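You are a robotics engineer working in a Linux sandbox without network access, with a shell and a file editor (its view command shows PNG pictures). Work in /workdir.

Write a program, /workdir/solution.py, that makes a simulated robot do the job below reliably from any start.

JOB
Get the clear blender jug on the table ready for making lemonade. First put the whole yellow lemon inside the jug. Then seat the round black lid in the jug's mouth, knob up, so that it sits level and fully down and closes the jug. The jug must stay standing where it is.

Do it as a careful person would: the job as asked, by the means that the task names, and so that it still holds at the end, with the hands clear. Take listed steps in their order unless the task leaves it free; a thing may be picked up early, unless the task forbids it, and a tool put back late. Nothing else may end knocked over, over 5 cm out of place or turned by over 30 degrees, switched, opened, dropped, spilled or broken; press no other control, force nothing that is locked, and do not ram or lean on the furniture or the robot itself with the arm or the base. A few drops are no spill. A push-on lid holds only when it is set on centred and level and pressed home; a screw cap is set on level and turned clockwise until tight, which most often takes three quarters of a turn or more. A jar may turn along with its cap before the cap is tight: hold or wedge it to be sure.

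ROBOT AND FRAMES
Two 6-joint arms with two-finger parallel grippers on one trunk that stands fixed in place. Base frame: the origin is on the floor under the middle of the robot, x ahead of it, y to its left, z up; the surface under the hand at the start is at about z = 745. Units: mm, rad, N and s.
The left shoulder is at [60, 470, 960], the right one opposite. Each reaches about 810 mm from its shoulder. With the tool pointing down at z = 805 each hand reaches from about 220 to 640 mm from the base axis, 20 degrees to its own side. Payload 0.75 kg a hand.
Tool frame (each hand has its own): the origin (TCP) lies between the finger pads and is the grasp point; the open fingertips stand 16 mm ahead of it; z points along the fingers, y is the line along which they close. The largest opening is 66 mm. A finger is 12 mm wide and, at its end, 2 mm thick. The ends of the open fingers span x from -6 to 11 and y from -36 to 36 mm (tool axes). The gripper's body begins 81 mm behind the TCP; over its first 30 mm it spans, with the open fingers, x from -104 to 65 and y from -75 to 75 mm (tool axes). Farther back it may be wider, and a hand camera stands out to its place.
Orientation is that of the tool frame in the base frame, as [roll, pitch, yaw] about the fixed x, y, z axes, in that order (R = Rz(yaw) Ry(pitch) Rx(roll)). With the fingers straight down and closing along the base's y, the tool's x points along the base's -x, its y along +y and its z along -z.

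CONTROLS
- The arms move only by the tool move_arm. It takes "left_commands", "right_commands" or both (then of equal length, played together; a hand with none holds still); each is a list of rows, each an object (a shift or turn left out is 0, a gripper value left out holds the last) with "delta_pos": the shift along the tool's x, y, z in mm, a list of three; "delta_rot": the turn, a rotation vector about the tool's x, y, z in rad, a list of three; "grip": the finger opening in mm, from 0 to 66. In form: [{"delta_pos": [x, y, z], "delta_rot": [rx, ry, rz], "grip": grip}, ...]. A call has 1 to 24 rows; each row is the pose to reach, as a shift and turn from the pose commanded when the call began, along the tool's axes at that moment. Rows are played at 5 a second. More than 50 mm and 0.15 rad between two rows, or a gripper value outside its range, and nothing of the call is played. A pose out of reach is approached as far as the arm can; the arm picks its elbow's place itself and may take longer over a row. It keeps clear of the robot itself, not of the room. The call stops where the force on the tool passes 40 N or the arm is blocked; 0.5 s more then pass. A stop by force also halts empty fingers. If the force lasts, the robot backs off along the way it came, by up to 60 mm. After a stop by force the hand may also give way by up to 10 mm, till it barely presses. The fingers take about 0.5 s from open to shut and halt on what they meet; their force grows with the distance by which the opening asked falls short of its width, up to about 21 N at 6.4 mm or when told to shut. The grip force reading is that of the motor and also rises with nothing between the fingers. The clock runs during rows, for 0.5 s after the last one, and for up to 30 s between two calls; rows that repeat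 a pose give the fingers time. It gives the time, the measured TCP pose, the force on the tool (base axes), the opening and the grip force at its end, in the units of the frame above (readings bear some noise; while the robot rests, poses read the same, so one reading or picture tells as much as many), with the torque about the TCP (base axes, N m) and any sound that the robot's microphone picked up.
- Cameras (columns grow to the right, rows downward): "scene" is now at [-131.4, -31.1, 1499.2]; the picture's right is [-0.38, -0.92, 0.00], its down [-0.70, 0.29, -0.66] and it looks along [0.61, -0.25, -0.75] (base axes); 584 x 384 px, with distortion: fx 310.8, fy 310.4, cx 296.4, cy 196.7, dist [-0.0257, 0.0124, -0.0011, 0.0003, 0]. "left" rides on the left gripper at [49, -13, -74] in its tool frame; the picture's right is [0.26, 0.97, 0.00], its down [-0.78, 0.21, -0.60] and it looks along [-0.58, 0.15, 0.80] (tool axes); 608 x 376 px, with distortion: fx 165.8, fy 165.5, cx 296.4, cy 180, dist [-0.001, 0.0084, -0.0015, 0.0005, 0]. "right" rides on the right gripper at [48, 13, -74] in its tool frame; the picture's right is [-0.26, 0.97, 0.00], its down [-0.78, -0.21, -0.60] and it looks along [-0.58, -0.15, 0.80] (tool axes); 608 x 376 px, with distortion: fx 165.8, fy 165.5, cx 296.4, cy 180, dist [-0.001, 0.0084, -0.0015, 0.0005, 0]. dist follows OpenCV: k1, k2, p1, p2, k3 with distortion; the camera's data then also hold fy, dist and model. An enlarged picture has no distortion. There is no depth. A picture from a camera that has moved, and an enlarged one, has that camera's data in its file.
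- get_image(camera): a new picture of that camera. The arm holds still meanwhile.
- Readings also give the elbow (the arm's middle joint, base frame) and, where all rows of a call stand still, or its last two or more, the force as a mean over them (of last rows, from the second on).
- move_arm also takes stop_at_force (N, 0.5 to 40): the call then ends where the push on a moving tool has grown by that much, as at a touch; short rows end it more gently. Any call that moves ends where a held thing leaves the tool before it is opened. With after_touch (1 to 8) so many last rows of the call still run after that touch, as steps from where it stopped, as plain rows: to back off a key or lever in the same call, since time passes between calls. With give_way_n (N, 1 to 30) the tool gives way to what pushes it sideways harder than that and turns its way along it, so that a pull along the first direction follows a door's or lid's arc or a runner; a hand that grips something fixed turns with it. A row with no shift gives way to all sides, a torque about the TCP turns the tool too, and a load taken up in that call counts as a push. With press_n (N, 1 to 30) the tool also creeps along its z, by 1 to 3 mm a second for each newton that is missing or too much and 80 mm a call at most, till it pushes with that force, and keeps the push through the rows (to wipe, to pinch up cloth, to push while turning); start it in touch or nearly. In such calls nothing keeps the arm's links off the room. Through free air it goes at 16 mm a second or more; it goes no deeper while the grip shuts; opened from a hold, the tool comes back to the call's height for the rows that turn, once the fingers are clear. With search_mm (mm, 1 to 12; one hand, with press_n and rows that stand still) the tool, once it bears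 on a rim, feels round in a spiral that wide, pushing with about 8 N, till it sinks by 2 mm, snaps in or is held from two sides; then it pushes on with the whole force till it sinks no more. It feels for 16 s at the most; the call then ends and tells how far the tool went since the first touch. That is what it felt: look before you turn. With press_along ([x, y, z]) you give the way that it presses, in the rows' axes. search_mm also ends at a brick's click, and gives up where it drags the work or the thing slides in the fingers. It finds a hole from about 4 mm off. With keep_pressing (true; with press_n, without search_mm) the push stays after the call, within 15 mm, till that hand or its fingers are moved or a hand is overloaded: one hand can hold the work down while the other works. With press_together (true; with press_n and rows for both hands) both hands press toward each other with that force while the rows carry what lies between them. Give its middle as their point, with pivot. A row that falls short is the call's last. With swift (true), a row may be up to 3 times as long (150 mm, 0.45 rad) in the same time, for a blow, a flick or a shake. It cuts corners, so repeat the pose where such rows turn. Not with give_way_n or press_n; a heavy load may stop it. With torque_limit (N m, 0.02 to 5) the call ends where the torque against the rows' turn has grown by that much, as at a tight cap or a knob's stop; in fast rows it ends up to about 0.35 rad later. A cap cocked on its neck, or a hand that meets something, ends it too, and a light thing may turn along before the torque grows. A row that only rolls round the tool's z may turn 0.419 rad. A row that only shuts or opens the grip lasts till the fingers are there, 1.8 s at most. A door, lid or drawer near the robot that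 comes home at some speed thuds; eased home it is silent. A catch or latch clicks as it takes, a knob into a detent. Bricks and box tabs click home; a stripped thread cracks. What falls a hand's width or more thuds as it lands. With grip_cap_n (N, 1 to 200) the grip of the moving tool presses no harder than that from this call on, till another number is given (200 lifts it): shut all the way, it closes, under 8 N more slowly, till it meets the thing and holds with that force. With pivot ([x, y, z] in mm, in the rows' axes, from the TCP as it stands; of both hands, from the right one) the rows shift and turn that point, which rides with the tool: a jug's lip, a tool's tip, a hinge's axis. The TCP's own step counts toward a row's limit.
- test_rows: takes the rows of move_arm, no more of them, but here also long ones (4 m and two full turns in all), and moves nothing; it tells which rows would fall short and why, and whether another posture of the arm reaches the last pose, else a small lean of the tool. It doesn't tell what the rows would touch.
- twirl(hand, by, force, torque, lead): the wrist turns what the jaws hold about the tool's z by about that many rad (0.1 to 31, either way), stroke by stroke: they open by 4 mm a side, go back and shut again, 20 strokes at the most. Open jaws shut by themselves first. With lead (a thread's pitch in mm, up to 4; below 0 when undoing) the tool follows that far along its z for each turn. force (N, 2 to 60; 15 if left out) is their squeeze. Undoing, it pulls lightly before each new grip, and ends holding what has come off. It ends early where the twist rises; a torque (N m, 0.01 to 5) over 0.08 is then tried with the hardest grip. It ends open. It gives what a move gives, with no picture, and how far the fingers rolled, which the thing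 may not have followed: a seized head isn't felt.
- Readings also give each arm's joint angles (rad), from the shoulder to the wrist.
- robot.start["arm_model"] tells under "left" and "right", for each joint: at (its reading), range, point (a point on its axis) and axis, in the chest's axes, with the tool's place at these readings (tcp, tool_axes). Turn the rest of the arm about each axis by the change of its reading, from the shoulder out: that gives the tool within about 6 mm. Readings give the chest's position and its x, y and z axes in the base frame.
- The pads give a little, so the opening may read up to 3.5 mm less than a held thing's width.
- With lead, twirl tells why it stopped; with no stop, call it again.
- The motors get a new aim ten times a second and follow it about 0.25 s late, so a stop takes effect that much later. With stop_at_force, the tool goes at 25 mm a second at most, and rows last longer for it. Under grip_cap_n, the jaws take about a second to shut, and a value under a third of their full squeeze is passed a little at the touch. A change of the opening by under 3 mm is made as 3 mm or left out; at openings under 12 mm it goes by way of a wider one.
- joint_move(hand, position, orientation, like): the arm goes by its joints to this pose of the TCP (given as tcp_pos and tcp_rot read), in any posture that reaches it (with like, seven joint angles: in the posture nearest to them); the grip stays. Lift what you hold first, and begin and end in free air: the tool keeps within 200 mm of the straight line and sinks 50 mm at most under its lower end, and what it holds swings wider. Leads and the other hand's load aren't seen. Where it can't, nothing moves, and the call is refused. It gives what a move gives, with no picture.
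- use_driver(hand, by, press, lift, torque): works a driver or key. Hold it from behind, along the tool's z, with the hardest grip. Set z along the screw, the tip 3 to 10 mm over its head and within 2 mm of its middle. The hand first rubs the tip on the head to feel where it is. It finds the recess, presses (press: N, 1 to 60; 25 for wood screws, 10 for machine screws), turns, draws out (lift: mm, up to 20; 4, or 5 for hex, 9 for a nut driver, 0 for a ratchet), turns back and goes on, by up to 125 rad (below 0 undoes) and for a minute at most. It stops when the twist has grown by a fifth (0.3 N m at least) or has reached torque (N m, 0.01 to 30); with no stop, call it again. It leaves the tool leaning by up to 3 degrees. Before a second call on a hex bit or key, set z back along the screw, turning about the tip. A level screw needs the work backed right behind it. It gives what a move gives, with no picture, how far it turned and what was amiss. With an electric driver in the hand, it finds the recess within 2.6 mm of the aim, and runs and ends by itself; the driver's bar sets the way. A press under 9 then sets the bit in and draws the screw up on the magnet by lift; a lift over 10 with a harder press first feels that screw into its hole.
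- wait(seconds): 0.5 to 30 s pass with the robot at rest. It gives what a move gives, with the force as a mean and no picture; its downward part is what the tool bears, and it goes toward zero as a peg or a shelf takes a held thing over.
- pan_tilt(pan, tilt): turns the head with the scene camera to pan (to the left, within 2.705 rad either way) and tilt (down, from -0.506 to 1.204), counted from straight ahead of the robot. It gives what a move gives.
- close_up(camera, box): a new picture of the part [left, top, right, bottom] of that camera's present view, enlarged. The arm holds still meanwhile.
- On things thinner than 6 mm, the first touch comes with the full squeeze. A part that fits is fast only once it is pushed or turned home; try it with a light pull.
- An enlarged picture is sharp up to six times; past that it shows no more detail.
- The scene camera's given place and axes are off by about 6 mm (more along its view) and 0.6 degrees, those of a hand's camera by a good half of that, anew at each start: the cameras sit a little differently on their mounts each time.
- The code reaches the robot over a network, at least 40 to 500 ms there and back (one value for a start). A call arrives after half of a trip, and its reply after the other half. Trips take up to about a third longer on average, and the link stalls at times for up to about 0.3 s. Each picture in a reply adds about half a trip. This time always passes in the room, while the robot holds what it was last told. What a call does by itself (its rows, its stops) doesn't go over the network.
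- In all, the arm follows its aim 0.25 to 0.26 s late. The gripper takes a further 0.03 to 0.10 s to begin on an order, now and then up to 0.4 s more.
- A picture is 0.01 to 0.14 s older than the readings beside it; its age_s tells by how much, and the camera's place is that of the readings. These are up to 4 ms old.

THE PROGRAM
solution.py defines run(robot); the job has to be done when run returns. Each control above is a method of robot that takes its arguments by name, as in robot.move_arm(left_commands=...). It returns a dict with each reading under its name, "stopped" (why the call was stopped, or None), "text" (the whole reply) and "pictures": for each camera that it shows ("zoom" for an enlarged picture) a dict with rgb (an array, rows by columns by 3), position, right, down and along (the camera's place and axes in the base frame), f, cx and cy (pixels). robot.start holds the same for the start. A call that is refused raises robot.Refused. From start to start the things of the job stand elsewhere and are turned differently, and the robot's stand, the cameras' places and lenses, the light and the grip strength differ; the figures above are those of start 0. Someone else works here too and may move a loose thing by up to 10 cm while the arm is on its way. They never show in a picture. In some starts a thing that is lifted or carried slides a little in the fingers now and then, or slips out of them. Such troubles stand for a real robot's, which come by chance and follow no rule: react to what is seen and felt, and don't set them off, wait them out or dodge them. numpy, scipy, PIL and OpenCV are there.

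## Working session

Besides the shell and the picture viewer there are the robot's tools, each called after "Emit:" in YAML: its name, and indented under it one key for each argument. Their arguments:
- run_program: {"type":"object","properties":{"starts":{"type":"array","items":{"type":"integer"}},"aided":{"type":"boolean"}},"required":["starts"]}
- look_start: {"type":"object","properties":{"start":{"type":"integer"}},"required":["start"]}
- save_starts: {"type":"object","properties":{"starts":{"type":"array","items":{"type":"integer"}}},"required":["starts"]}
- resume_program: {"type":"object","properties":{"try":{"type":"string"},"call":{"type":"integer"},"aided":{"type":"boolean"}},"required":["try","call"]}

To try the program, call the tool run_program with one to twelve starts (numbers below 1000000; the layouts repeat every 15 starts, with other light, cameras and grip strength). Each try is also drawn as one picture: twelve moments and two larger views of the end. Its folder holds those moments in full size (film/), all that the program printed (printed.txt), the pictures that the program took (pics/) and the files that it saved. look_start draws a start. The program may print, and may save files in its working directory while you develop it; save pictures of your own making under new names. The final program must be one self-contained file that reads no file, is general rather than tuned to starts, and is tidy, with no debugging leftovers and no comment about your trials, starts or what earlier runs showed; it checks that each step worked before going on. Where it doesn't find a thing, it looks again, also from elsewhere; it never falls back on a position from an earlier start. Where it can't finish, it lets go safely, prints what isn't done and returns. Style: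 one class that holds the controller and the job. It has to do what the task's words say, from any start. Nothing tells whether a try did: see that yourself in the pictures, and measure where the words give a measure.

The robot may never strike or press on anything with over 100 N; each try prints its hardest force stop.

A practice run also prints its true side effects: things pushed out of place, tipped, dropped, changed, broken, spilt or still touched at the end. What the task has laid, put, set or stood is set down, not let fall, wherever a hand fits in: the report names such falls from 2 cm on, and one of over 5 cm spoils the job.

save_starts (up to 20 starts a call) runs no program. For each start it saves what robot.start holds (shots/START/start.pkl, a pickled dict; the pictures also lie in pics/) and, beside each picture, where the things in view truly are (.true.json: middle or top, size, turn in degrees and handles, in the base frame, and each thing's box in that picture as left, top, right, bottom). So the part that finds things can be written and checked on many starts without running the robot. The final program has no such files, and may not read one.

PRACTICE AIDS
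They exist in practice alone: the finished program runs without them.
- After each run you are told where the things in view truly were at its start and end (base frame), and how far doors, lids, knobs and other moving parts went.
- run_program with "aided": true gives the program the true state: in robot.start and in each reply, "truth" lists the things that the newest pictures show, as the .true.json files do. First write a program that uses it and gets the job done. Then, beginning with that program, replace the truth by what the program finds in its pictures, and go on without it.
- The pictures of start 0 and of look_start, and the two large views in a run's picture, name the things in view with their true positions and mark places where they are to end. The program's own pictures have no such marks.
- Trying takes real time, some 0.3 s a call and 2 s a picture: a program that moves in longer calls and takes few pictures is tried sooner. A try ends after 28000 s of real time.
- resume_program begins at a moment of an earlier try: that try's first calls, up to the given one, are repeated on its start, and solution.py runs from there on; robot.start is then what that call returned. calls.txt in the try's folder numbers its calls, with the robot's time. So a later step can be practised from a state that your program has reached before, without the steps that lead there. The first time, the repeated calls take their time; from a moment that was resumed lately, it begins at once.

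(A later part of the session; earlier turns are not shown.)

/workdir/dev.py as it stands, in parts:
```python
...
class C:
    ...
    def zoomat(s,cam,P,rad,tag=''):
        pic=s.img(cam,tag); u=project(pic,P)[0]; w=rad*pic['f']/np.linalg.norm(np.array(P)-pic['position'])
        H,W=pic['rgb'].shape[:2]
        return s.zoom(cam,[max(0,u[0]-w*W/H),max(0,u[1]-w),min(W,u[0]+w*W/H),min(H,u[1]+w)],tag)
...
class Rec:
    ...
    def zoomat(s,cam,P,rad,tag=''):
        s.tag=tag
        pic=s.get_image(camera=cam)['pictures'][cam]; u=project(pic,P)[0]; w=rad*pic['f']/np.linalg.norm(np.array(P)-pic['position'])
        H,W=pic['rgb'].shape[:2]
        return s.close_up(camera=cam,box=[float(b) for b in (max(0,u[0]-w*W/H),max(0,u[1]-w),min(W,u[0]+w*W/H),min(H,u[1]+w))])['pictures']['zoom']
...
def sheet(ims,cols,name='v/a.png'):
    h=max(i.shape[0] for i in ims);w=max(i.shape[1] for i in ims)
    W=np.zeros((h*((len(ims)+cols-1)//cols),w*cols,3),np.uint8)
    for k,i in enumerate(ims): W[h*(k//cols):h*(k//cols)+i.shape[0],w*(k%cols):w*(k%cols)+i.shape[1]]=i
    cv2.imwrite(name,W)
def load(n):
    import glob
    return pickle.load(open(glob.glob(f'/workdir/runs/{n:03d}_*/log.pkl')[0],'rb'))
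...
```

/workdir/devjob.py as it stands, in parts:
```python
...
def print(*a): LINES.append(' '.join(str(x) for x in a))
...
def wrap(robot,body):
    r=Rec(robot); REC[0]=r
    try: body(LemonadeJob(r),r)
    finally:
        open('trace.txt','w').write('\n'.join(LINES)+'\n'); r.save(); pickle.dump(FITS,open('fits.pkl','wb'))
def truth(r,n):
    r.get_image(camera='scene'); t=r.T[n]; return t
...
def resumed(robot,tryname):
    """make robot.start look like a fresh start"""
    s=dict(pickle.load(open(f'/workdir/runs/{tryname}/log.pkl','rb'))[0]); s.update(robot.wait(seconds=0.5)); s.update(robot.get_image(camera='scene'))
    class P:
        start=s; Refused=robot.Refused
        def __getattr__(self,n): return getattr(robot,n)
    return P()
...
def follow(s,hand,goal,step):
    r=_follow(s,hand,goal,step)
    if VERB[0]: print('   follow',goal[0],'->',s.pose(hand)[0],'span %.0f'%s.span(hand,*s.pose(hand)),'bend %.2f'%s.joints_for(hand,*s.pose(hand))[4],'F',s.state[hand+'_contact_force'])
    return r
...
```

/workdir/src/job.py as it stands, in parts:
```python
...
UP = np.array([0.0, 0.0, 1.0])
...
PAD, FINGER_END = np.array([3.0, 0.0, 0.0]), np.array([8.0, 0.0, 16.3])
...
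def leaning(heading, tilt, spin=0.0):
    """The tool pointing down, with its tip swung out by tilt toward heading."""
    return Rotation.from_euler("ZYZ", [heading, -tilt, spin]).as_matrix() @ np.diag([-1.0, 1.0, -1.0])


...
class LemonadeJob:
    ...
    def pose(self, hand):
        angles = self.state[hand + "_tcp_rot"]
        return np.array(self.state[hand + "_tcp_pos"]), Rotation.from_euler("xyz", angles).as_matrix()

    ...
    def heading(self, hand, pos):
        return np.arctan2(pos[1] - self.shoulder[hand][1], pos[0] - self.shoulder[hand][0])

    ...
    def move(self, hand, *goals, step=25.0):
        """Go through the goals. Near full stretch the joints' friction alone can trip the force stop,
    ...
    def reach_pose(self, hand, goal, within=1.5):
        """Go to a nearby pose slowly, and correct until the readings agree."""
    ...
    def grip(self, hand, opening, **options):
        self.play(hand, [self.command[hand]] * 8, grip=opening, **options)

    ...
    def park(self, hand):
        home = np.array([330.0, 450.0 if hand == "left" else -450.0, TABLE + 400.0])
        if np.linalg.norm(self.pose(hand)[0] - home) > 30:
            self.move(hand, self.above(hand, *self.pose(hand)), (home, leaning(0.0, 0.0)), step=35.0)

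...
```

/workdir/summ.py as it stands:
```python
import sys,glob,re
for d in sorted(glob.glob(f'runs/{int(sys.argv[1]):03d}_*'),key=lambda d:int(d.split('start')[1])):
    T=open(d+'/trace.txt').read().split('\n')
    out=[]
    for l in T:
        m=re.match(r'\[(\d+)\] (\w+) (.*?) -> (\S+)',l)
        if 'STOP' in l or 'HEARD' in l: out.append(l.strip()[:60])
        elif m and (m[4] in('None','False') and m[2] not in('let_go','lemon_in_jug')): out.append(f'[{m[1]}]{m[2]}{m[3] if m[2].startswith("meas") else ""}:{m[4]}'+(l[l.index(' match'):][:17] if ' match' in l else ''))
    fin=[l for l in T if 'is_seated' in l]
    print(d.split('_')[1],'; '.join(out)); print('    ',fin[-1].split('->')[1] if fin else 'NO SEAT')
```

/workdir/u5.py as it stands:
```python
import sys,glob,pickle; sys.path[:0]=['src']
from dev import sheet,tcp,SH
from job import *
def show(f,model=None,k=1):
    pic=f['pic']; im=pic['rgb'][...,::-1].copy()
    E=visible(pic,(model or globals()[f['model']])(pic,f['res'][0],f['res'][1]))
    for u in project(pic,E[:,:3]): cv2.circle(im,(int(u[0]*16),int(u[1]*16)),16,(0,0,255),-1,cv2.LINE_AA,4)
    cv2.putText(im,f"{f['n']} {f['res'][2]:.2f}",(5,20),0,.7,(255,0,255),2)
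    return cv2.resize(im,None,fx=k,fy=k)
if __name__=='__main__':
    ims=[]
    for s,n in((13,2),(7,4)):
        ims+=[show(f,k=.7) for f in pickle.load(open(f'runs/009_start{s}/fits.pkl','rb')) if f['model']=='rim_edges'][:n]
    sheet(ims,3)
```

Emit:
run_program:
  starts: [15,16,17,18,19,20,23,25,27,29]
  aided: true

```text
start 15: the program ran to its end; ended at 148 s after 145 calls; force stops 0; side effects: none; picture: runs/014_start15/film.png
truly, at the start (base frame, mm): lemon middle [261.0, -7.0, 773.0], turned -161.0 degrees; blender jug middle [263.0, -168.0, 848.0], turned 92.0 degrees; blender lid middle [544.0, -64.0, 764.0], turned -47.0 degrees; empty cherry can middle [380.0, 400.0, 806.0], turned -40.0 degrees; label maker q key middle [352.0, 325.0, 774.0], slid to -0.0 (shut 0.0, open 2.0); label maker a key middle [332.0, 315.0, 774.0], slid to -0.0 (shut 0.0, open 2.0); label maker clear key middle [288.0, 305.0, 774.0], slid to -0.0 (shut 0.0, open 2.0); label maker w key middle [352.0, 305.0, 774.0], slid to -0.0 (shut 0.0, open 2.0); label maker z key middle [312.0, 295.0, 774.0], slid to -0.0 (shut 0.0, open 2.0); label maker s key middle [332.0, 295.0, 774.0], slid to -0.0 (shut 0.0, open 2.0); label maker e key middle [352.0, 285.0, 774.0], slid to -0.0 (shut 0.0, open 2.0); label maker x key middle [312.0, 275.0, 774.0], slid to -0.0 (shut 0.0, open 2.0); label maker d key middle [332.0, 275.0, 774.0], slid to -0.0 (shut 0.0, open 2.0); label maker r key middle [352.0, 265.0, 774.0], slid to -0.0 (shut 0.0, open 2.0); label maker c key middle [312.0, 255.0, 774.0], slid to -0.0 (shut 0.0, open 2.0); label maker f key middle [332.0, 255.0, 774.0], slid to -0.0 (shut 0.0, open 2.0)
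truly, at the end (base frame, mm): lemon middle [235.0, -186.0, 815.0], turned -14.0 degrees; blender jug middle [263.0, -168.0, 848.0], turned 92.0 degrees; blender lid middle [262.0, -191.0, 957.0], turned -33.0 degrees; empty cherry can middle [380.0, 400.0, 806.0], turned -40.0 degrees; label maker q key middle [352.0, 325.0, 774.0], slid to -0.0 (shut 0.0, open 2.0); label maker a key middle [332.0, 315.0, 774.0], slid to -0.0 (shut 0.0, open 2.0); label maker w key middle [352.0, 305.0, 774.0], slid to -0.0 (shut 0.0, open 2.0); label maker clear key middle [288.0, 305.0, 774.0], slid to -0.0 (shut 0.0, open 2.0); label maker s key middle [332.0, 295.0, 774.0], slid to -0.0 (shut 0.0, open 2.0); label maker z key middle [312.0, 295.0, 774.0], slid to -0.0 (shut 0.0, open 2.0); label maker e key middle [352.0, 285.0, 774.0], slid to -0.0 (shut 0.0, open 2.0); label maker d key middle [332.0, 275.0, 774.0], slid to -0.0 (shut 0.0, open 2.0); label maker x key middle [312.0, 275.0, 774.0], slid to -0.0 (shut 0.0, open 2.0); label maker r key middle [352.0, 265.0, 774.0], slid to -0.0 (shut 0.0, open 2.0); label maker f key middle [332.0, 255.0, 774.0], slid to -0.0 (shut 0.0, open 2.0); label maker c key middle [312.0, 255.0, 774.0], slid to -0.0 (shut 0.0, open 2.0)
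truly, parts that move: label maker q key slides from 0 (shut) to 2 (open) mm: -0 at the start, -0 to -0 on the way, -0 at the end; label maker a key slides from 0 (shut) to 2 (open) mm: -0 at the start, -0 to -0 on the way, -0 at the end; label maker clear key slides from 0 (shut) to 2 (open) mm: -0 at the start, -0 to -0 on the way, -0 at the end; label maker w key slides from 0 (shut) to 2 (open) mm: -0 at the start, -0 to -0 on the way, -0 at the end; label maker z key slides from 0 (shut) to 2 (open) mm: -0 at the start, -0 to -0 on the way, -0 at the end; label maker s key slides from 0 (shut) to 2 (open) mm: -0 at the start, -0 to -0 on the way, -0 at the end; label maker e key slides from 0 (shut) to 2 (open) mm: -0 at the start, -0 to -0 on the way, -0 at the end; label maker x key slides from 0 (shut) to 2 (open) mm: -0 at the start, -0 to -0 on the way, -0 at the end
Done: the lemon is in the jug and the lid is seated.

start 16: the program ran to its end; ended at 274 s after 189 calls; force stops 0; side effects: none; picture: runs/014_start16/film.png
truly, at the start (base frame, mm): lemon middle [266.0, -18.0, 773.0], turned -42.0 degrees; blender jug middle [287.0, -195.0, 848.0], turned -177.0 degrees; blender lid middle [542.0, -58.0, 764.0], turned -41.0 degrees; empty cherry can middle [380.0, 400.0, 806.0], turned -40.0 degrees; label maker q key middle [352.0, 325.0, 774.0], slid to -0.0 (shut 0.0, open 2.0); label maker a key middle [332.0, 315.0, 774.0], slid to -0.0 (shut 0.0, open 2.0); label maker clear key middle [288.0, 305.0, 774.0], slid to -0.0 (shut 0.0, open 2.0); label maker w key middle [352.0, 305.0, 774.0], slid to -0.0 (shut 0.0, open 2.0); label maker z key middle [312.0, 295.0, 774.0], slid to -0.0 (shut 0.0, open 2.0); label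 maker s key middle [332.0, 295.0, 774.0], slid to -0.0 (shut 0.0, open 2.0); label maker e key middle [352.0, 285.0, 774.0], slid to -0.0 (shut 0.0, open 2.0); label maker x key middle [312.0, 275.0, 774.0], slid to -0.0 (shut 0.0, open 2.0); label maker d key middle [332.0, 275.0, 774.0], slid to -0.0 (shut 0.0, open 2.0); label maker r key middle [352.0, 265.0, 774.0], slid to -0.0 (shut 0.0, open 2.0); label maker c key middle [312.0, 255.0, 774.0], slid to -0.0 (shut 0.0, open 2.0); label maker f key middle [332.0, 255.0, 774.0], slid to -0.0 (shut 0.0, open 2.0)
truly, at the end (base frame, mm): lemon middle [308.0, -167.0, 802.0], turned -157.0 degrees; blender jug middle [287.0, -195.0, 848.0], turned -177.0 degrees; blender lid middle [312.0, -191.0, 957.0], turned -56.0 degrees; empty cherry can middle [380.0, 400.0, 806.0], turned -40.0 degrees; label maker q key middle [352.0, 325.0, 774.0], slid to -0.0 (shut 0.0, open 2.0); label maker a key middle [332.0, 315.0, 774.0], slid to -0.0 (shut 0.0, open 2.0); label maker w key middle [352.0, 305.0, 774.0], slid to -0.0 (shut 0.0, open 2.0); label maker clear key middle [288.0, 305.0, 774.0], slid to -0.0 (shut 0.0, open 2.0); label maker s key middle [332.0, 295.0, 774.0], slid to -0.0 (shut 0.0, open 2.0); label maker z key middle [312.0, 295.0, 774.0], slid to -0.0 (shut 0.0, open 2.0); label maker e key middle [352.0, 285.0, 774.0], slid to -0.0 (shut 0.0, open 2.0); label maker d key middle [332.0, 275.0, 774.0], slid to -0.0 (shut 0.0, open 2.0); label maker x key middle [312.0, 275.0, 774.0], slid to -0.0 (shut 0.0, open 2.0); label maker r key middle [352.0, 265.0, 774.0], slid to -0.0 (shut 0.0, open 2.0); label maker f key middle [332.0, 255.0, 774.0], slid to -0.0 (shut 0.0, open 2.0); label maker c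 key middle [312.0, 255.0, 774.0], slid to -0.0 (shut 0.0, open 2.0)
truly, parts that move: label maker q key slides from 0 (shut) to 2 (open) mm: -0 at the start, -0 to -0 on the way, -0 at the end; label maker a key slides from 0 (shut) to 2 (open) mm: -0 at the start, -0 to -0 on the way, -0 at the end; label maker clear key slides from 0 (shut) to 2 (open) mm: -0 at the start, -0 to -0 on the way, -0 at the end; label maker w key slides from 0 (shut) to 2 (open) mm: -0 at the start, -0 to -0 on the way, -0 at the end; label maker z key slides from 0 (shut) to 2 (open) mm: -0 at the start, -0 to -0 on the way, -0 at the end; label maker s key slides from 0 (shut) to 2 (open) mm: -0 at the start, -0 to -0 on the way, -0 at the end; label maker e key slides from 0 (shut) to 2 (open) mm: -0 at the start, -0 to -0 on the way, -0 at the end; label maker x key slides from 0 (shut) to 2 (open) mm: -0 at the start, -0 to -0 on the way, -0 at the end
Done: the lemon is in the jug and the lid is seated.

start 17: the program ran to its end; ended at 191 s after 181 calls; force stops 0; side effects: none; picture: runs/014_start17/film.png
truly, at the start (base frame, mm): lemon middle [484.0, 148.0, 773.0], turned 91.0 degrees; blender jug middle [331.0, -71.0, 848.0], turned -148.0 degrees; blender lid middle [584.0, -157.0, 764.0], turned -89.0 degrees
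truly, at the end (base frame, mm): lemon middle [327.0, -67.0, 803.0], turned 97.0 degrees; blender jug middle [331.0, -71.0, 848.0], turned -148.0 degrees; blender lid middle [351.0, -57.0, 957.0], turned -66.0 degrees
truly, parts that move: label maker print key slides from 0 (shut) to 2 (open) mm: -0 at the start, -0 to -0 on the way, -0 at the end; label maker l key slides from 0 (shut) to 2 (open) mm: -0 at the start, -0 to -0 on the way, -0 at the end; label maker p key slides from 0 (shut) to 2 (open) mm: -0 at the start, -0 to -0 on the way, -0 at the end; label maker m key slides from 0 (shut) to 2 (open) mm: -0 at the start, -0 to -0 on the way, -0 at the end; label maker k key slides from 0 (shut) to 2 (open) mm: -0 at the start, -0 to -0 on the way, -0 at the end; label maker o key slides from 0 (shut) to 2 (open) mm: -0 at the start, -0 to -0 on the way, -0 at the end; label maker n key slides from 0 (shut) to 2 (open) mm: -0 at the start, -0 to -0 on the way, -0 at the end; label maker j key slides from 0 (shut) to 2 (open) mm: -0 at the start, -0 to -0 on the way, -0 at the end
Done: the lemon is in the jug and the lid is seated.

start 18: the program ran to its end; ended at 171 s after 146 calls; force stops 0; side effects: none; picture: runs/014_start18/film.png
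truly, at the start (base frame, mm): lemon middle [410.0, 17.0, 773.0], turned -175.0 degrees; blender jug middle [293.0, -174.0, 848.0], turned 70.0 degrees; blender lid middle [582.0, -181.0, 764.0], turned 141.0 degrees; empty cherry can middle [380.0, 400.0, 806.0], turned -40.0 degrees; label maker q key middle [352.0, 325.0, 774.0], slid to -0.0 (shut 0.0, open 2.0); label maker a key middle [332.0, 315.0, 774.0], slid to -0.0 (shut 0.0, open 2.0); label maker w key middle [352.0, 305.0, 774.0], slid to -0.0 (shut 0.0, open 2.0); label maker s key middle [332.0, 295.0, 774.0], slid to -0.0 (shut 0.0, open 2.0); label maker e key middle [352.0, 285.0, 774.0], slid to -0.0 (shut 0.0, open 2.0); label maker z key middle [312.0, 295.0, 774.0], slid to -0.0 (shut 0.0, open 2.0); label maker clear key middle [288.0, 305.0, 774.0], slid to -0.0 (shut 0.0, open 2.0); label maker d key middle [332.0, 275.0, 774.0], slid to -0.0 (shut 0.0, open 2.0); label maker r key middle [352.0, 265.0, 774.0], slid to -0.0 (shut 0.0, open 2.0); label maker x key middle [312.0, 275.0, 774.0], slid to -0.0 (shut 0.0, open 2.0); label maker f key middle [332.0, 255.0, 774.0], slid to -0.0 (shut 0.0, open 2.0); label maker t key middle [352.0, 245.0, 774.0], slid to -0.0 (shut 0.0, open 2.0)
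truly, at the end (base frame, mm): lemon middle [297.0, -219.0, 802.0], turned -155.0 degrees; blender jug middle [294.0, -174.0, 848.0], turned 70.0 degrees; blender lid middle [284.0, -196.0, 957.0], turned 160.0 degrees; empty cherry can middle [380.0, 400.0, 806.0], turned -40.0 degrees; label maker q key middle [352.0, 325.0, 774.0], slid to -0.0 (shut 0.0, open 2.0); label maker a key middle [332.0, 315.0, 774.0], slid to -0.0 (shut 0.0, open 2.0); label maker w key middle [352.0, 305.0, 774.0], slid to -0.0 (shut 0.0, open 2.0); label maker clear key middle [288.0, 305.0, 774.0], slid to -0.0 (shut 0.0, open 2.0); label maker s key middle [332.0, 295.0, 774.0], slid to -0.0 (shut 0.0, open 2.0); label maker z key middle [312.0, 295.0, 774.0], slid to -0.0 (shut 0.0, open 2.0); label maker e key middle [352.0, 285.0, 774.0], slid to -0.0 (shut 0.0, open 2.0); label maker d key middle [332.0, 275.0, 774.0], slid to -0.0 (shut 0.0, open 2.0); label maker x key middle [312.0, 275.0, 774.0], slid to -0.0 (shut 0.0, open 2.0); label maker r key middle [352.0, 265.0, 774.0], slid to -0.0 (shut 0.0, open 2.0); label maker f key middle [332.0, 255.0, 774.0], slid to -0.0 (shut 0.0, open 2.0); label maker c key middle [312.0, 255.0, 774.0], slid to -0.0 (shut 0.0, open 2.0)
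truly, parts that move: label maker q key slides from 0 (shut) to 2 (open) mm: -0 at the start, -0 to -0 on the way, -0 at the end; label maker a key slides from 0 (shut) to 2 (open) mm: -0 at the start, -0 to -0 on the way, -0 at the end; label maker w key slides from 0 (shut) to 2 (open) mm: -0 at the start, -0 to -0 on the way, -0 at the end; label maker s key slides from 0 (shut) to 2 (open) mm: -0 at the start, -0 to -0 on the way, -0 at the end; label maker e key slides from 0 (shut) to 2 (open) mm: -0 at the start, -0 to -0 on the way, -0 at the end; label maker z key slides from 0 (shut) to 2 (open) mm: -0 at the start, -0 to -0 on the way, -0 at the end; label maker clear key slides from 0 (shut) to 2 (open) mm: -0 at the start, -0 to -0 on the way, -0 at the end; label maker d key slides from 0 (shut) to 2 (open) mm: -0 at the start, -0 to -0 on the way, -0 at the end
Done: the lemon is in the jug and the lid is seated.

start 19: the program ran to its end; ended at 185 s after 150 calls; force stops 0; side effects: none; picture: runs/014_start19/film.png
truly, at the start (base frame, mm): lemon middle [304.0, 70.0, 773.0], turned 144.0 degrees; blender jug middle [359.0, -132.0, 848.0], turned -81.0 degrees; blender lid middle [562.0, -172.0, 764.0], turned -102.0 degrees; label maker print key middle [338.0, 215.0, 774.0], slid to -0.0 (shut 0.0, open 2.0); label maker l key middle [382.0, 205.0, 774.0], slid to -0.0 (shut 0.0, open 2.0); label maker p key middle [402.0, 195.0, 774.0], slid to -0.0 (shut 0.0, open 2.0); label maker m key middle [362.0, 225.0, 774.0], slid to -0.0 (shut 0.0, open 2.0); label maker k key middle [382.0, 225.0, 774.0], slid to -0.0 (shut 0.0, open 2.0); label maker o key middle [402.0, 215.0, 774.0], slid to -0.0 (shut 0.0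, open 2.0); label maker n key middle [362.0, 245.0, 774.0], slid to -0.0 (shut 0.0, open 2.0); label maker j key middle [382.0, 245.0, 774.0], slid to -0.0 (shut 0.0, open 2.0); label maker i key middle [402.0, 235.0, 774.0], slid to -0.0 (shut 0.0, open 2.0); label maker b key middle [362.0, 265.0, 774.0], slid to -0.0 (shut 0.0, open 2.0); label maker h key middle [382.0, 265.0, 774.0], slid to -0.0 (shut 0.0, open 2.0); label maker u key middle [402.0, 255.0, 774.0], slid to -0.0 (shut 0.0, open 2.0); label maker space key middle [338.0, 285.0, 774.0], slid to -0.0 (shut 0.0, open 2.0)
truly, at the end (base frame, mm): lemon middle [342.0, -84.0, 803.0], turned 18.0 degrees; blender jug middle [359.0, -132.0, 848.0], turned -81.0 degrees; blender lid middle [355.0, -106.0, 957.0], turned -83.0 degrees; empty cherry can middle [430.0, 450.0, 806.0], turned -40.0 degrees; label maker clear key middle [338.0, 355.0, 774.0], slid to -0.0 (shut 0.0, open 2.0); label maker a key middle [382.0, 365.0, 774.0], slid to -0.0 (shut 0.0, open 2.0); label maker q key middle [402.0, 375.0, 774.0], slid to -0.0 (shut 0.0, open 2.0); label maker z key middle [362.0, 345.0, 774.0], slid to -0.0 (shut 0.0, open 2.0); label maker s key middle [382.0, 345.0, 774.0], slid to -0.0 (shut 0.0, open 2.0); label maker w key middle [402.0, 355.0, 774.0], slid to -0.0 (shut 0.0, open 2.0); label maker x key middle [362.0, 325.0, 774.0], slid to -0.0 (shut 0.0, open 2.0); label maker d key middle [382.0, 325.0, 774.0], slid to -0.0 (shut 0.0, open 2.0); label maker e key middle [402.0, 335.0, 774.0], slid to -0.0 (shut 0.0, open 2.0); label maker c key middle [362.0, 305.0, 774.0], slid to -0.0 (shut 0.0, open 2.0); label maker r key middle [402.0, 315.0, 774.0], slid to -0.0 (shut 0.0, open 2.0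); label maker f key middle [382.0, 305.0, 774.0], slid to -0.0 (shut 0.0, open 2.0)
truly, parts that move: label maker print key slides from 0 (shut) to 2 (open) mm: -0 at the start, -0 to -0 on the way, -0 at the end; label maker l key slides from 0 (shut) to 2 (open) mm: -0 at the start, -0 to -0 on the way, -0 at the end; label maker p key slides from 0 (shut) to 2 (open) mm: -0 at the start, -0 to -0 on the way, -0 at the end; label maker m key slides from 0 (shut) to 2 (open) mm: -0 at the start, -0 to -0 on the way, -0 at the end; label maker k key slides from 0 (shut) to 2 (open) mm: -0 at the start, -0 to -0 on the way, -0 at the end; label maker o key slides from 0 (shut) to 2 (open) mm: -0 at the start, -0 to -0 on the way, -0 at the end; label maker n key slides from 0 (shut) to 2 (open) mm: -0 at the start, -0 to -0 on the way, -0 at the end; label maker j key slides from 0 (shut) to 2 (open) mm: -0 at the start, -0 to -0 on the way, -0 at the end
Done: the lemon is in the jug and the lid is seated.

start 20: the program ran to its end; ended at 180 s after 148 calls; force stops 0; side effects: none; picture: runs/014_start20/film.png
truly, at the start (base frame, mm): lemon middle [357.0, 100.0, 773.0], turned -106.0 degrees; blender jug middle [330.0, -135.0, 848.0], turned -80.0 degrees; blender lid middle [625.0, -67.0, 764.0], turned -15.0 degrees; label maker print key middle [338.0, 215.0, 774.0], slid to -0.0 (shut 0.0, open 2.0); label maker l key middle [382.0, 205.0, 774.0], slid to -0.0 (shut 0.0, open 2.0); label maker m key middle [362.0, 225.0, 774.0], slid to -0.0 (shut 0.0, open 2.0); label maker p key middle [402.0, 195.0, 774.0], slid to -0.0 (shut 0.0, open 2.0); label maker k key middle [382.0, 225.0, 774.0], slid to -0.0 (shut 0.0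, open 2.0); label maker n key middle [362.0, 245.0, 774.0], slid to -0.0 (shut 0.0, open 2.0); label maker o key middle [402.0, 215.0, 774.0], slid to -0.0 (shut 0.0, open 2.0); label maker j key middle [382.0, 245.0, 774.0], slid to -0.0 (shut 0.0, open 2.0); label maker b key middle [362.0, 265.0, 774.0], slid to -0.0 (shut 0.0, open 2.0); label maker i key middle [402.0, 235.0, 774.0], slid to -0.0 (shut 0.0, open 2.0); label maker space key middle [338.0, 285.0, 774.0], slid to -0.0 (shut 0.0, open 2.0); label maker h key middle [382.0, 265.0, 774.0], slid to -0.0 (shut 0.0, open 2.0); label maker u key middle [402.0, 255.0, 774.0], slid to -0.0 (shut 0.0, open 2.0)
truly, at the end (base frame, mm): lemon middle [303.0, -122.0, 804.0], turned 104.0 degrees; blender jug middle [330.0, -135.0, 848.0], turned -80.0 degrees; blender lid middle [327.0, -108.0, 957.0], turned 7.0 degrees; empty cherry can middle [430.0, 450.0, 806.0], turned -40.0 degrees; label maker clear key middle [338.0, 355.0, 774.0], slid to -0.0 (shut 0.0, open 2.0); label maker a key middle [382.0, 365.0, 774.0], slid to -0.0 (shut 0.0, open 2.0); label maker q key middle [402.0, 375.0, 774.0], slid to -0.0 (shut 0.0, open 2.0); label maker z key middle [362.0, 345.0, 774.0], slid to -0.0 (shut 0.0, open 2.0); label maker s key middle [382.0, 345.0, 774.0], slid to -0.0 (shut 0.0, open 2.0); label maker w key middle [402.0, 355.0, 774.0], slid to -0.0 (shut 0.0, open 2.0); label maker x key middle [362.0, 325.0, 774.0], slid to -0.0 (shut 0.0, open 2.0); label maker d key middle [382.0, 325.0, 774.0], slid to -0.0 (shut 0.0, open 2.0); label maker e key middle [402.0, 335.0, 774.0], slid to -0.0 (shut 0.0, open 2.0); label maker c key middle [362.0, 305.0, 774.0], slid to -0.0 (shut 0.0, open 2.0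); label maker r key middle [402.0, 315.0, 774.0], slid to -0.0 (shut 0.0, open 2.0); label maker f key middle [382.0, 305.0, 774.0], slid to -0.0 (shut 0.0, open 2.0)
truly, parts that move: label maker print key slides from 0 (shut) to 2 (open) mm: -0 at the start, -0 to -0 on the way, -0 at the end; label maker l key slides from 0 (shut) to 2 (open) mm: -0 at the start, -0 to -0 on the way, -0 at the end; label maker m key slides from 0 (shut) to 2 (open) mm: -0 at the start, -0 to -0 on the way, -0 at the end; label maker p key slides from 0 (shut) to 2 (open) mm: -0 at the start, -0 to -0 on the way, -0 at the end; label maker k key slides from 0 (shut) to 2 (open) mm: -0 at the start, -0 to -0 on the way, -0 at the end; label maker n key slides from 0 (shut) to 2 (open) mm: -0 at the start, -0 to -0 on the way, -0 at the end; label maker o key slides from 0 (shut) to 2 (open) mm: -0 at the start, -0 to -0 on the way, -0 at the end; label maker j key slides from 0 (shut) to 2 (open) mm: -0 at the start, -0 to -0 on the way, -0 at the end
Done: the lemon is in the jug and the lid is seated.

start 23: the program ran to its end; ended at 270 s after 270 calls; force stops 0; side effects: none; picture: runs/014_start23/film.png
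truly, at the start (base frame, mm): lemon middle [384.0, -17.0, 773.0], turned -4.0 degrees; blender jug middle [298.0, -208.0, 848.0], turned 155.0 degrees; blender lid middle [654.0, -193.0, 764.0], turned -52.0 degrees; empty cherry can middle [380.0, 400.0, 806.0], turned -40.0 degrees; label maker q key middle [352.0, 325.0, 774.0], slid to -0.0 (shut 0.0, open 2.0); label maker a key middle [332.0, 315.0, 774.0], slid to -0.0 (shut 0.0, open 2.0); label maker w key middle [352.0, 305.0, 774.0], slid to -0.0 (shut 0.0, open 2.0); label maker s key middle [332.0, 295.0, 774.0], slid to -0.0 (shut 0.0, open 2.0); label maker e key middle [352.0, 285.0, 774.0], slid to -0.0 (shut 0.0, open 2.0); label maker z key middle [312.0, 295.0, 774.0], slid to -0.0 (shut 0.0, open 2.0); label maker clear key middle [288.0, 305.0, 774.0], slid to -0.0 (shut 0.0, open 2.0); label maker d key middle [332.0, 275.0, 774.0], slid to -0.0 (shut 0.0, open 2.0); label maker r key middle [352.0, 265.0, 774.0], slid to -0.0 (shut 0.0, open 2.0); label maker x key middle [312.0, 275.0, 774.0], slid to -0.0 (shut 0.0, open 2.0); label maker f key middle [332.0, 255.0, 774.0], slid to -0.0 (shut 0.0, open 2.0); label maker t key middle [352.0, 245.0, 774.0], slid to -0.0 (shut 0.0, open 2.0)
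truly, at the end (base frame, mm): lemon middle [325.0, -196.0, 803.0], turned -7.0 degrees; blender jug middle [298.0, -207.0, 848.0], turned 155.0 degrees; blender lid middle [322.0, -217.0, 957.0], turned -32.0 degrees; empty cherry can middle [380.0, 400.0, 806.0], turned -40.0 degrees; label maker q key middle [352.0, 325.0, 774.0], slid to -0.0 (shut 0.0, open 2.0); label maker a key middle [332.0, 315.0, 774.0], slid to -0.0 (shut 0.0, open 2.0); label maker w key middle [352.0, 305.0, 774.0], slid to -0.0 (shut 0.0, open 2.0); label maker clear key middle [288.0, 305.0, 774.0], slid to -0.0 (shut 0.0, open 2.0); label maker s key middle [332.0, 295.0, 774.0], slid to -0.0 (shut 0.0, open 2.0); label maker z key middle [312.0, 295.0, 774.0], slid to -0.0 (shut 0.0, open 2.0); label maker e key middle [352.0, 285.0, 774.0], slid to -0.0 (shut 0.0, open 2.0); label maker d key middle [332.0, 275.0, 774.0], slid to -0.0 (shut 0.0, open 2.0); label maker x key middle [312.0, 275.0, 774.0], slid to -0.0 (shut 0.0, open 2.0); label maker r key middle [352.0, 265.0, 774.0], slid to -0.0 (shut 0.0, open 2.0); label maker f key middle [332.0, 255.0, 774.0], slid to -0.0 (shut 0.0, open 2.0); label maker c key middle [312.0, 255.0, 774.0], slid to -0.0 (shut 0.0, open 2.0)
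truly, parts that move: label maker q key slides from 0 (shut) to 2 (open) mm: -0 at the start, -0 to -0 on the way, -0 at the end; label maker a key slides from 0 (shut) to 2 (open) mm: -0 at the start, -0 to -0 on the way, -0 at the end; label maker w key slides from 0 (shut) to 2 (open) mm: -0 at the start, -0 to -0 on the way, -0 at the end; label maker s key slides from 0 (shut) to 2 (open) mm: -0 at the start, -0 to -0 on the way, -0 at the end; label maker e key slides from 0 (shut) to 2 (open) mm: -0 at the start, -0 to -0 on the way, -0 at the end; label maker z key slides from 0 (shut) to 2 (open) mm: -0 at the start, -0 to -0 on the way, -0 at the end; label maker clear key slides from 0 (shut) to 2 (open) mm: -0 at the start, -0 to -0 on the way, -0 at the end; label maker d key slides from 0 (shut) to 2 (open) mm: -0 at the start, -0 to -0 on the way, -0 at the end
Done: the lemon is in the jug and the lid is seated.

start 25: the program ran to its end; ended at 348 s after 265 calls; force stops 0; side effects: none; picture: runs/014_start25/film.png
truly, at the start (base frame, mm): lemon middle [576.0, 69.0, 773.0], turned -40.0 degrees; blender jug middle [380.0, -25.0, 848.0], turned 77.0 degrees; blender lid middle [615.0, -139.0, 764.0], turned -167.0 degrees
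truly, at the end (base frame, mm): lemon middle [400.0, -57.0, 802.0], turned -121.0 degrees; blender jug middle [380.0, -25.0, 848.0], turned 78.0 degrees; blender lid middle [375.0, -49.0, 957.0], turned -145.0 degrees
truly, parts that move: label maker p key slides from 0 (shut) to 2 (open) mm: -0 at the start, -0 to -0 on the way, -0 at the end; label maker l key slides from 0 (shut) to 2 (open) mm: -0 at the start, -0 to -0 on the way, -0 at the end; label maker o key slides from 0 (shut) to 2 (open) mm: -0 at the start, -0 to -0 on the way, -0 at the end; label maker k key slides from 0 (shut) to 2 (open) mm: -0 at the start, -0 to -0 on the way, -0 at the end; label maker print key slides from 0 (shut) to 2 (open) mm: -0 at the start, -0 to -0 on the way, -0 at the end; label maker m key slides from 0 (shut) to 2 (open) mm: -0 at the start, -0 to -0 on the way, -0 at the end; label maker i key slides from 0 (shut) to 2 (open) mm: -0 at the start, -0 to -0 on the way, -0 at the end; label maker j key slides from 0 (shut) to 2 (open) mm: -0 at the start, -0 to -0 on the way, -0 at the end
Done: the lemon is in the jug and the lid is seated.

start 27: the program ran to its end; ended at 189 s after 185 calls; force stops 0; side effects: none; picture: runs/014_start27/film.png
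truly, at the start (base frame, mm): lemon middle [532.0, 117.0, 773.0], turned 65.0 degrees; blender jug middle [341.0, -24.0, 848.0], turned 44.0 degrees; blender lid middle [648.0, -183.0, 764.0], turned 20.0 degrees
truly, at the end (base frame, mm): lemon middle [346.0, -55.0, 803.0], turned 77.0 degrees; blender jug middle [341.0, -24.0, 848.0], turned 44.0 degrees; blender lid middle [322.0, -40.0, 957.0], turned 53.0 degrees
truly, parts that move: label maker p key slides from 0 (shut) to 2 (open) mm: -0 at the start, -0 to -0 on the way, -0 at the end; label maker l key slides from 0 (shut) to 2 (open) mm: -0 at the start, -0 to -0 on the way, -0 at the end; label maker print key slides from 0 (shut) to 2 (open) mm: -0 at the start, -0 to -0 on the way, -0 at the end; label maker m key slides from 0 (shut) to 2 (open) mm: -0 at the start, -0 to -0 on the way, -0 at the end; label maker o key slides from 0 (shut) to 2 (open) mm: -0 at the start, -0 to -0 on the way, -0 at the end; label maker k key slides from 0 (shut) to 2 (open) mm: -0 at the start, -0 to -0 on the way, -0 at the end; label maker n key slides from 0 (shut) to 2 (open) mm: -0 at the start, -0 to -0 on the way, -0 at the end; label maker i key slides from 0 (shut) to 2 (open) mm: -0 at the start, -0 to -0 on the way, -0 at the end
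Done: the lemon is in the jug and the lid is seated.

start 29: the program ran to its end; ended at 235 s after 147 calls; force stops 0; side effects: none; picture: runs/014_start29/film.png
truly, at the start (base frame, mm): lemon middle [577.0, 55.0, 773.0], turned 66.0 degrees; blender jug middle [368.0, -55.0, 848.0], turned 121.0 degrees; blender lid middle [613.0, -235.0, 764.0], turned -81.0 degrees
truly, at the end (base frame, mm): lemon middle [399.0, -89.0, 805.0], turned -105.0 degrees; blender jug middle [368.0, -55.0, 848.0], turned 121.0 degrees; blender lid middle [379.0, -76.0, 957.0], turned -53.0 degrees
truly, parts that move: label maker p key slides from 0 (shut) to 2 (open) mm: -0 at the start, -0 to -0 on the way, -0 at the end; label maker l key slides from 0 (shut) to 2 (open) mm: -0 at the start, -0 to -0 on the way, -0 at the end; label maker o key slides from 0 (shut) to 2 (open) mm: -0 at the start, -0 to -0 on the way, -0 at the end; label maker print key slides from 0 (shut) to 2 (open) mm: -0 at the start, -0 to -0 on the way, -0 at the end; label maker k key slides from 0 (shut) to 2 (open) mm: -0 at the start, -0 to -0 on the way, -0 at the end; label maker i key slides from 0 (shut) to 2 (open) mm: -0 at the start, -0 to -0 on the way, -0 at the end; label maker j key slides from 0 (shut) to 2 (open) mm: -0 at the start, -0 to -0 on the way, -0 at the end; label maker u key slides from 0 (shut) to 2 (open) mm: -0 at the start, -0 to -0 on the way, -0 at the end
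Done: the lemon is in the jug and the lid is seated.
```

```bash
cd /workdir; python3 summ.py 14 | cut -c1-420
```

```text
start15 [44]measure_lemon(left):None match 0.46 TRUE ; HEARD : thud; [73]measure_lid(scene):None match 0.43 TRUE 
      True REL [-1.9  2.   7. ] tilt 0 jug [ 263.9 -193. ] t0 seen [ 1.5  1.1 -3.3] [-0.015  0.007  0.   ]
start16 HEARD : thud; [75]measure_lid(scene):None match 0.47 TRUE ; STOP stopped in row 5 (right hand): the held thing left the ; [109]withdraw:False; [109]pick_lid:False; [117]measure_lid(scene):None match 0.51 TRUE 
      True REL [0.  2.7 7. ] tilt 0 jug [ 312.  -193.7] t0 seen [ 2.8  1.5 -1.9] [-0.006  0.008 -0.   ]
start17 HEARD : thud; [72]measure_lid(scene):None match 0.34 TRUE ; STOP stopped in row 5 (right hand): the held thing left the ; [108]withdraw:False; [108]pick_lid:False; [116]measure_lid(scene):None match 0.39 TRUE 
      True REL [-1.2  0.8  7. ] tilt 0 jug [352.2 -57.8] t0 seen [ 1.   1.3 -1.2] [-0.012 -0.001 -0.   ]
start18 HEARD : thud; [68]measure_lid(scene):None match 0.37 TRUE 
      True REL [-1.4  1.5  7. ] tilt 0 jug [ 285.4 -197.5] t0 seen [ 1.8  1.1 -2. ] [-0.009 -0.    -0.   ]
start19 HEARD : thud; [70]measure_lid(scene):None match 0.40 TRUE 
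      True REL [-0.1  1.3  7. ] tilt 0 jug [ 355.1 -107.3] t0 seen [0.8 0.9 1.6] [-0.01   0.008 -0.   ]
start20 HEARD : thud; [73]measure_lid(scene):None match 0.39 TRUE 
      True REL [1.3 2.4 7. ] tilt 0 jug [ 325.7 -110.4] t0 seen [ 2.8  1.9 -1.3] [-0.011 -0.001  0.   ]
start23 HEARD : thud; [71]measure_lid(scene):None match 0.46 TRUE ; [96]measure_lid(right):None match 0.13 TRUE ; [96]home_in:False; [96]pick_lid:False; [104]measure_lid(scene):None match 0.47 TRUE ; [119]measure_lid(right):None match 0.00 TRUE ; STOP stopped in row 5 (right hand): the held thing left the ; [138]withdraw:False; [138]pick_lid:False; [146]measure_lid(scene):None match 0.47 TRUE ; STOP stopped in row 5 
      True REL [1.3 0.6 7. ] tilt 0 jug [ 320.7 -217.6] t0 seen [ 2.9 -0.2 -1.5] [-0.01   0.006 -0.   ]
start25 HEARD : thud; [79]measure_lid(scene):None match 0.31 TRUE ; [109]measure_lid(right):None match 0.10 TRUE ; [109]home_in:False; [109]pick_lid:False; [117]measure_lid(scene):None match 0.35 TRUE ; [127]plan_lid:None; [167]draw_lid_nearer:None; [172]measure_lid(scene):None match 0.30 TRUE 
      True REL [0.2 0.5 7. ] tilt 0 jug [374.8 -49.5] t0 seen [ 2.7  0.3 -1.4] [-0.01  -0.002 -0.   ]
start27 HEARD : thud; [77]measure_lid(scene):None match 0.46 TRUE ; [103]measure_lid(right):None match 0.45 TRUE ; [103]home_in:False; [103]pick_lid:False; [111]measure_lid(scene):None match 0.46 TRUE 
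      True REL [-1.   1.4  7. ] tilt 0 jug [323.  -41.4] t0 seen [ 0.8  1.4 -1.7] [-0.009 -0.002 -0.   ]
start29 HEARD : thud; [70]measure_lid(scene):None match 0.44 TRUE 
      True REL [-1.9  0.4  7. ] tilt 0 jug [380.9 -76.4] t0 seen [ 1.  -0.2 -1.1] [-0.009  0.003 -0.   ]
```

```bash
cd /workdir && tail -3 runs/014_start29/calls.txt; cat > solution.py <<'E'
import sys; sys.path[:0]=['/workdir']
from devjob import *
def run(robot): wrap(resumed(robot,'014_start29'),body)
def body(c,r):
    h='right'
    t=truth(r,'blender lid'); print(t); print(r.T['blender jug'])
    top=np.array(t['centre'])+19*UP
    r.zoomat('scene',top-25*UP,90,'before')
    R=leaning(c.heading(h,top),0.2); p=top-R@FINGER_END+[3,3,0]
    c.move(h,(p+70*UP,R)); c.grip(h,20.0); c.reach_pose(h,(p+12*UP,R))
    for d in (0,10,20,30,38,46,54):
        ok=c.follow(h,(p-d*UP,R),4.0)
        print(d,ok,c.pose(h)[0],c.state[h+'_contact_force'],truth(r,'blender lid')['centre'],r.T['blender lid']['tilt'],r.T['blender jug']['centre'])
        if not ok: break
    c.move(h,(p+70*UP,R)); c.park(h)
    print(truth(r,'blender lid')['centre'])
    r.zoomat('scene',top-25*UP,90,'after')
E
```

```text
145 233.4 s get_image
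146 234.2 s close_up
147 235.0 s get_image
```

Emit:
resume_program:
  try: "014_start29"
  call: 147
  aided: true

```text
start 29: the program ran to its end; ended at 275 s after 23 calls; force stops 1, the hardest at 40 N; side effects: none; picture: runs/015_start29/film.png
truly, at the start (base frame, mm): lemon middle [577.0, 55.0, 773.0], turned 66.0 degrees; blender jug middle [368.0, -55.0, 848.0], turned 121.0 degrees; blender lid middle [613.0, -235.0, 764.0], turned -81.0 degrees
truly, at the end (base frame, mm): lemon middle [399.0, -89.0, 805.0], turned -106.0 degrees; blender jug middle [368.0, -55.0, 848.0], turned 121.0 degrees; blender lid middle [381.0, -75.0, 957.0], turned -53.0 degrees
truly, parts that move: label maker print key slides from 0 (shut) to 2 (open) mm: -0 at the start, -0 to -0 on the way, -0 at the end; label maker space key slides from 0 (shut) to 2 (open) mm: -0 at the start, -0 to -0 on the way, -0 at the end; label maker clear key slides from 0 (shut) to 2 (open) mm: -0 at the start, -0 to -0 on the way, -0 at the end
```

```bash
cd /workdir && cat runs/015*/trace.txt; python3 - <<'E'
from dev import *
L=load(15)
sheet([e['pictures']['zoom']['rgb'][...,::-1] for e in L if e['call']=='close_up'],2)
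E
```

```text
{'name': 'blender lid', 'centre': [379.0, -76.0, 957.0], 'size': [148.0, 144.0, 39.0], 'yaw': -53.0, 'tilt': 0, 'foot_top_z': [938.0, 977.0], 'handles': [[379.0, -76.0, 971.0]]}
{'name': 'blender jug', 'centre': [368.0, -55.0, 848.0], 'size': [190.0, 136.0, 205.0], 'yaw': 121.0, 'tilt': 0, 'foot_top_z': [745.0, 950.0], 'handles': [[326.0, 16.0, 872.0]]}
0 True [385.7 -69.3 996.3] [11.4, 14.4, 4.9] [379.0, -76.0, 957.0] 0 [368.0, -55.0, 848.0]
10 True [386.3 -68.8 992.4] [7.6, 8.8, 17.0] [380.0, -76.0, 957.0] 0 [368.0, -55.0, 848.0]
20 True [387.3 -68.1 992.7] [3.8, 4.7, 24.7] [381.0, -75.0, 957.0] 0 [368.0, -54.0, 848.0]
   STOP stopped in row 8 (right hand): the force on the tool passed its limit at 40 N (the reading [387.1 -68.  993. ]
30 False [387.1 -68.  993. ] [-9.6, -10.8, -5.9] [381.0, -75.0, 957.0] 0 [368.0, -55.0, 848.0]
[381.0, -75.0, 957.0]
```

View /workdir/v/a.png

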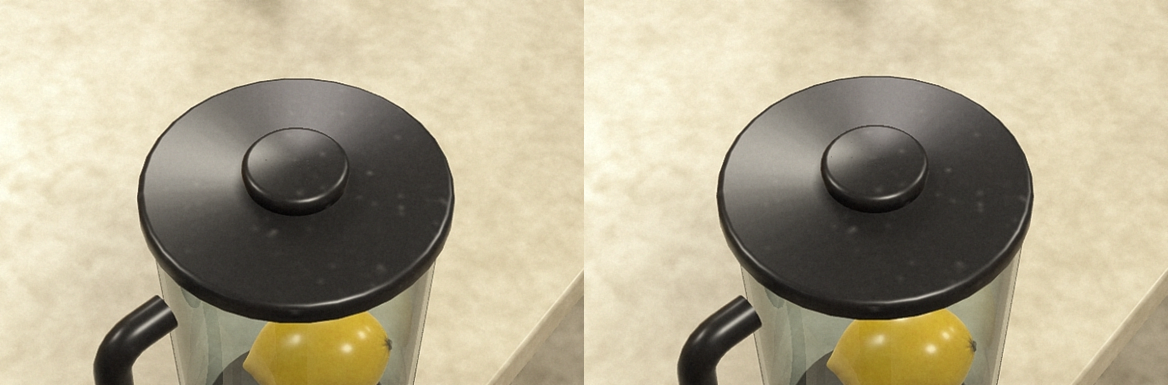

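```bash
cd /workdir && grep -B3 -A1 "^\[103\] measure_lid" runs/014_start27/trace.txt | cut -c1-170; echo; grep -A2 "^\[119\] measure_lid" runs/014_start23/trace.txt | cut -c1-170; echo; for s in 15 16 17 18 19 20 23 25 27 29; do echo -n "$s: "; grep "see_held" runs/014_start$s/trace.txt | grep -v "tcp" | head -0; awk '/lower_lemon/{exit} /see_held/{l=$0} END{print l}' runs/014_start$s/trace.txt | sed 's/.*SEEN/SEEN/' | cut -c1-100; done; python3 - <<'E'
from u5 import *
ims=[]
for s,n in((27,103),(23,119),(15,44)):
    F=[f for f in pickle.load(open(f'runs/014_start{s}/fits.pkl','rb')) if f['n']==n]
    ims.append(show(max(F,key=lambda f:f['res'][2]),k=.7))
sheet(ims,3)
E
```

```text
[93] measure_lid (right) -> ([ 642.5 -181.2  773.5] [ 0.    -0.015  1.   ]) match 0.99 TRUE [648.0, -183.0, 764.0] y20.0 t0
[96] measure_lid (right) -> ([ 643.4 -183.3  772.3] [ 0.001 -0.014  1.   ]) match 0.96 TRUE [648.0, -183.0, 764.0] y20.0 t0
[99] measure_lid (right) -> ([ 644.9 -185.8  771.6] [ 0.005 -0.011  1.   ]) match 0.87 TRUE [648.0, -183.0, 764.0] y20.0 t0
[103] measure_lid (right) -> None match 0.45 TRUE [611.0, -221.0, 764.0] y21.0 t0
[103] home_in (right) -> False

[119] measure_lid (right) -> None match 0.00 TRUE [705.0, -131.0, 764.0] y-52.0 t0
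[122] measure_lid (right) -> ([ 704.2 -135.   772.3] [-0.    -0.026  1.   ]) match 0.96 TRUE [705.0, -131.0, 764.0] y-52.0 t0
[125] measure_lid (right) -> ([ 706.5 -137.6  771.7] [-0.004 -0.029  1.   ]) match 0.95 TRUE [705.0, -131.0, 764.0] y-52.0 t0

15: SEEN [ 0.6 -0.8 47.5] REL [-9.9  5.  63. ]
16: SEEN [ 1.4 -0.2 48.9] REL [ 4.   0.7 49. ]
17: SEEN [-0.5 -0.9 51.3] REL [ 2.8 -3.2 52. ]
18: SEEN [-0.8  2.9 50.1] REL [ 5.6  1.5 50. ]
19: SEEN [ 0.  1. 61.] REL [-3.1 -0.7 64. ]
20: SEEN [ 2.2  2.5 62.5] REL [ 0.3  2.4 70. ]
23: SEEN [-0.1 -2.3 49.7] REL [-0.7 -1.4 50. ]
25: SEEN [-1.4 -0.6 50. ] REL [ 7.6  2.4 44. ]
27: SEEN [ 1.3  0.4 48.9] REL [-0.  -2.6 55. ]
29: SEEN [-1.7  0.2 51.7] REL [ 6.1  0.4 43. ]
```

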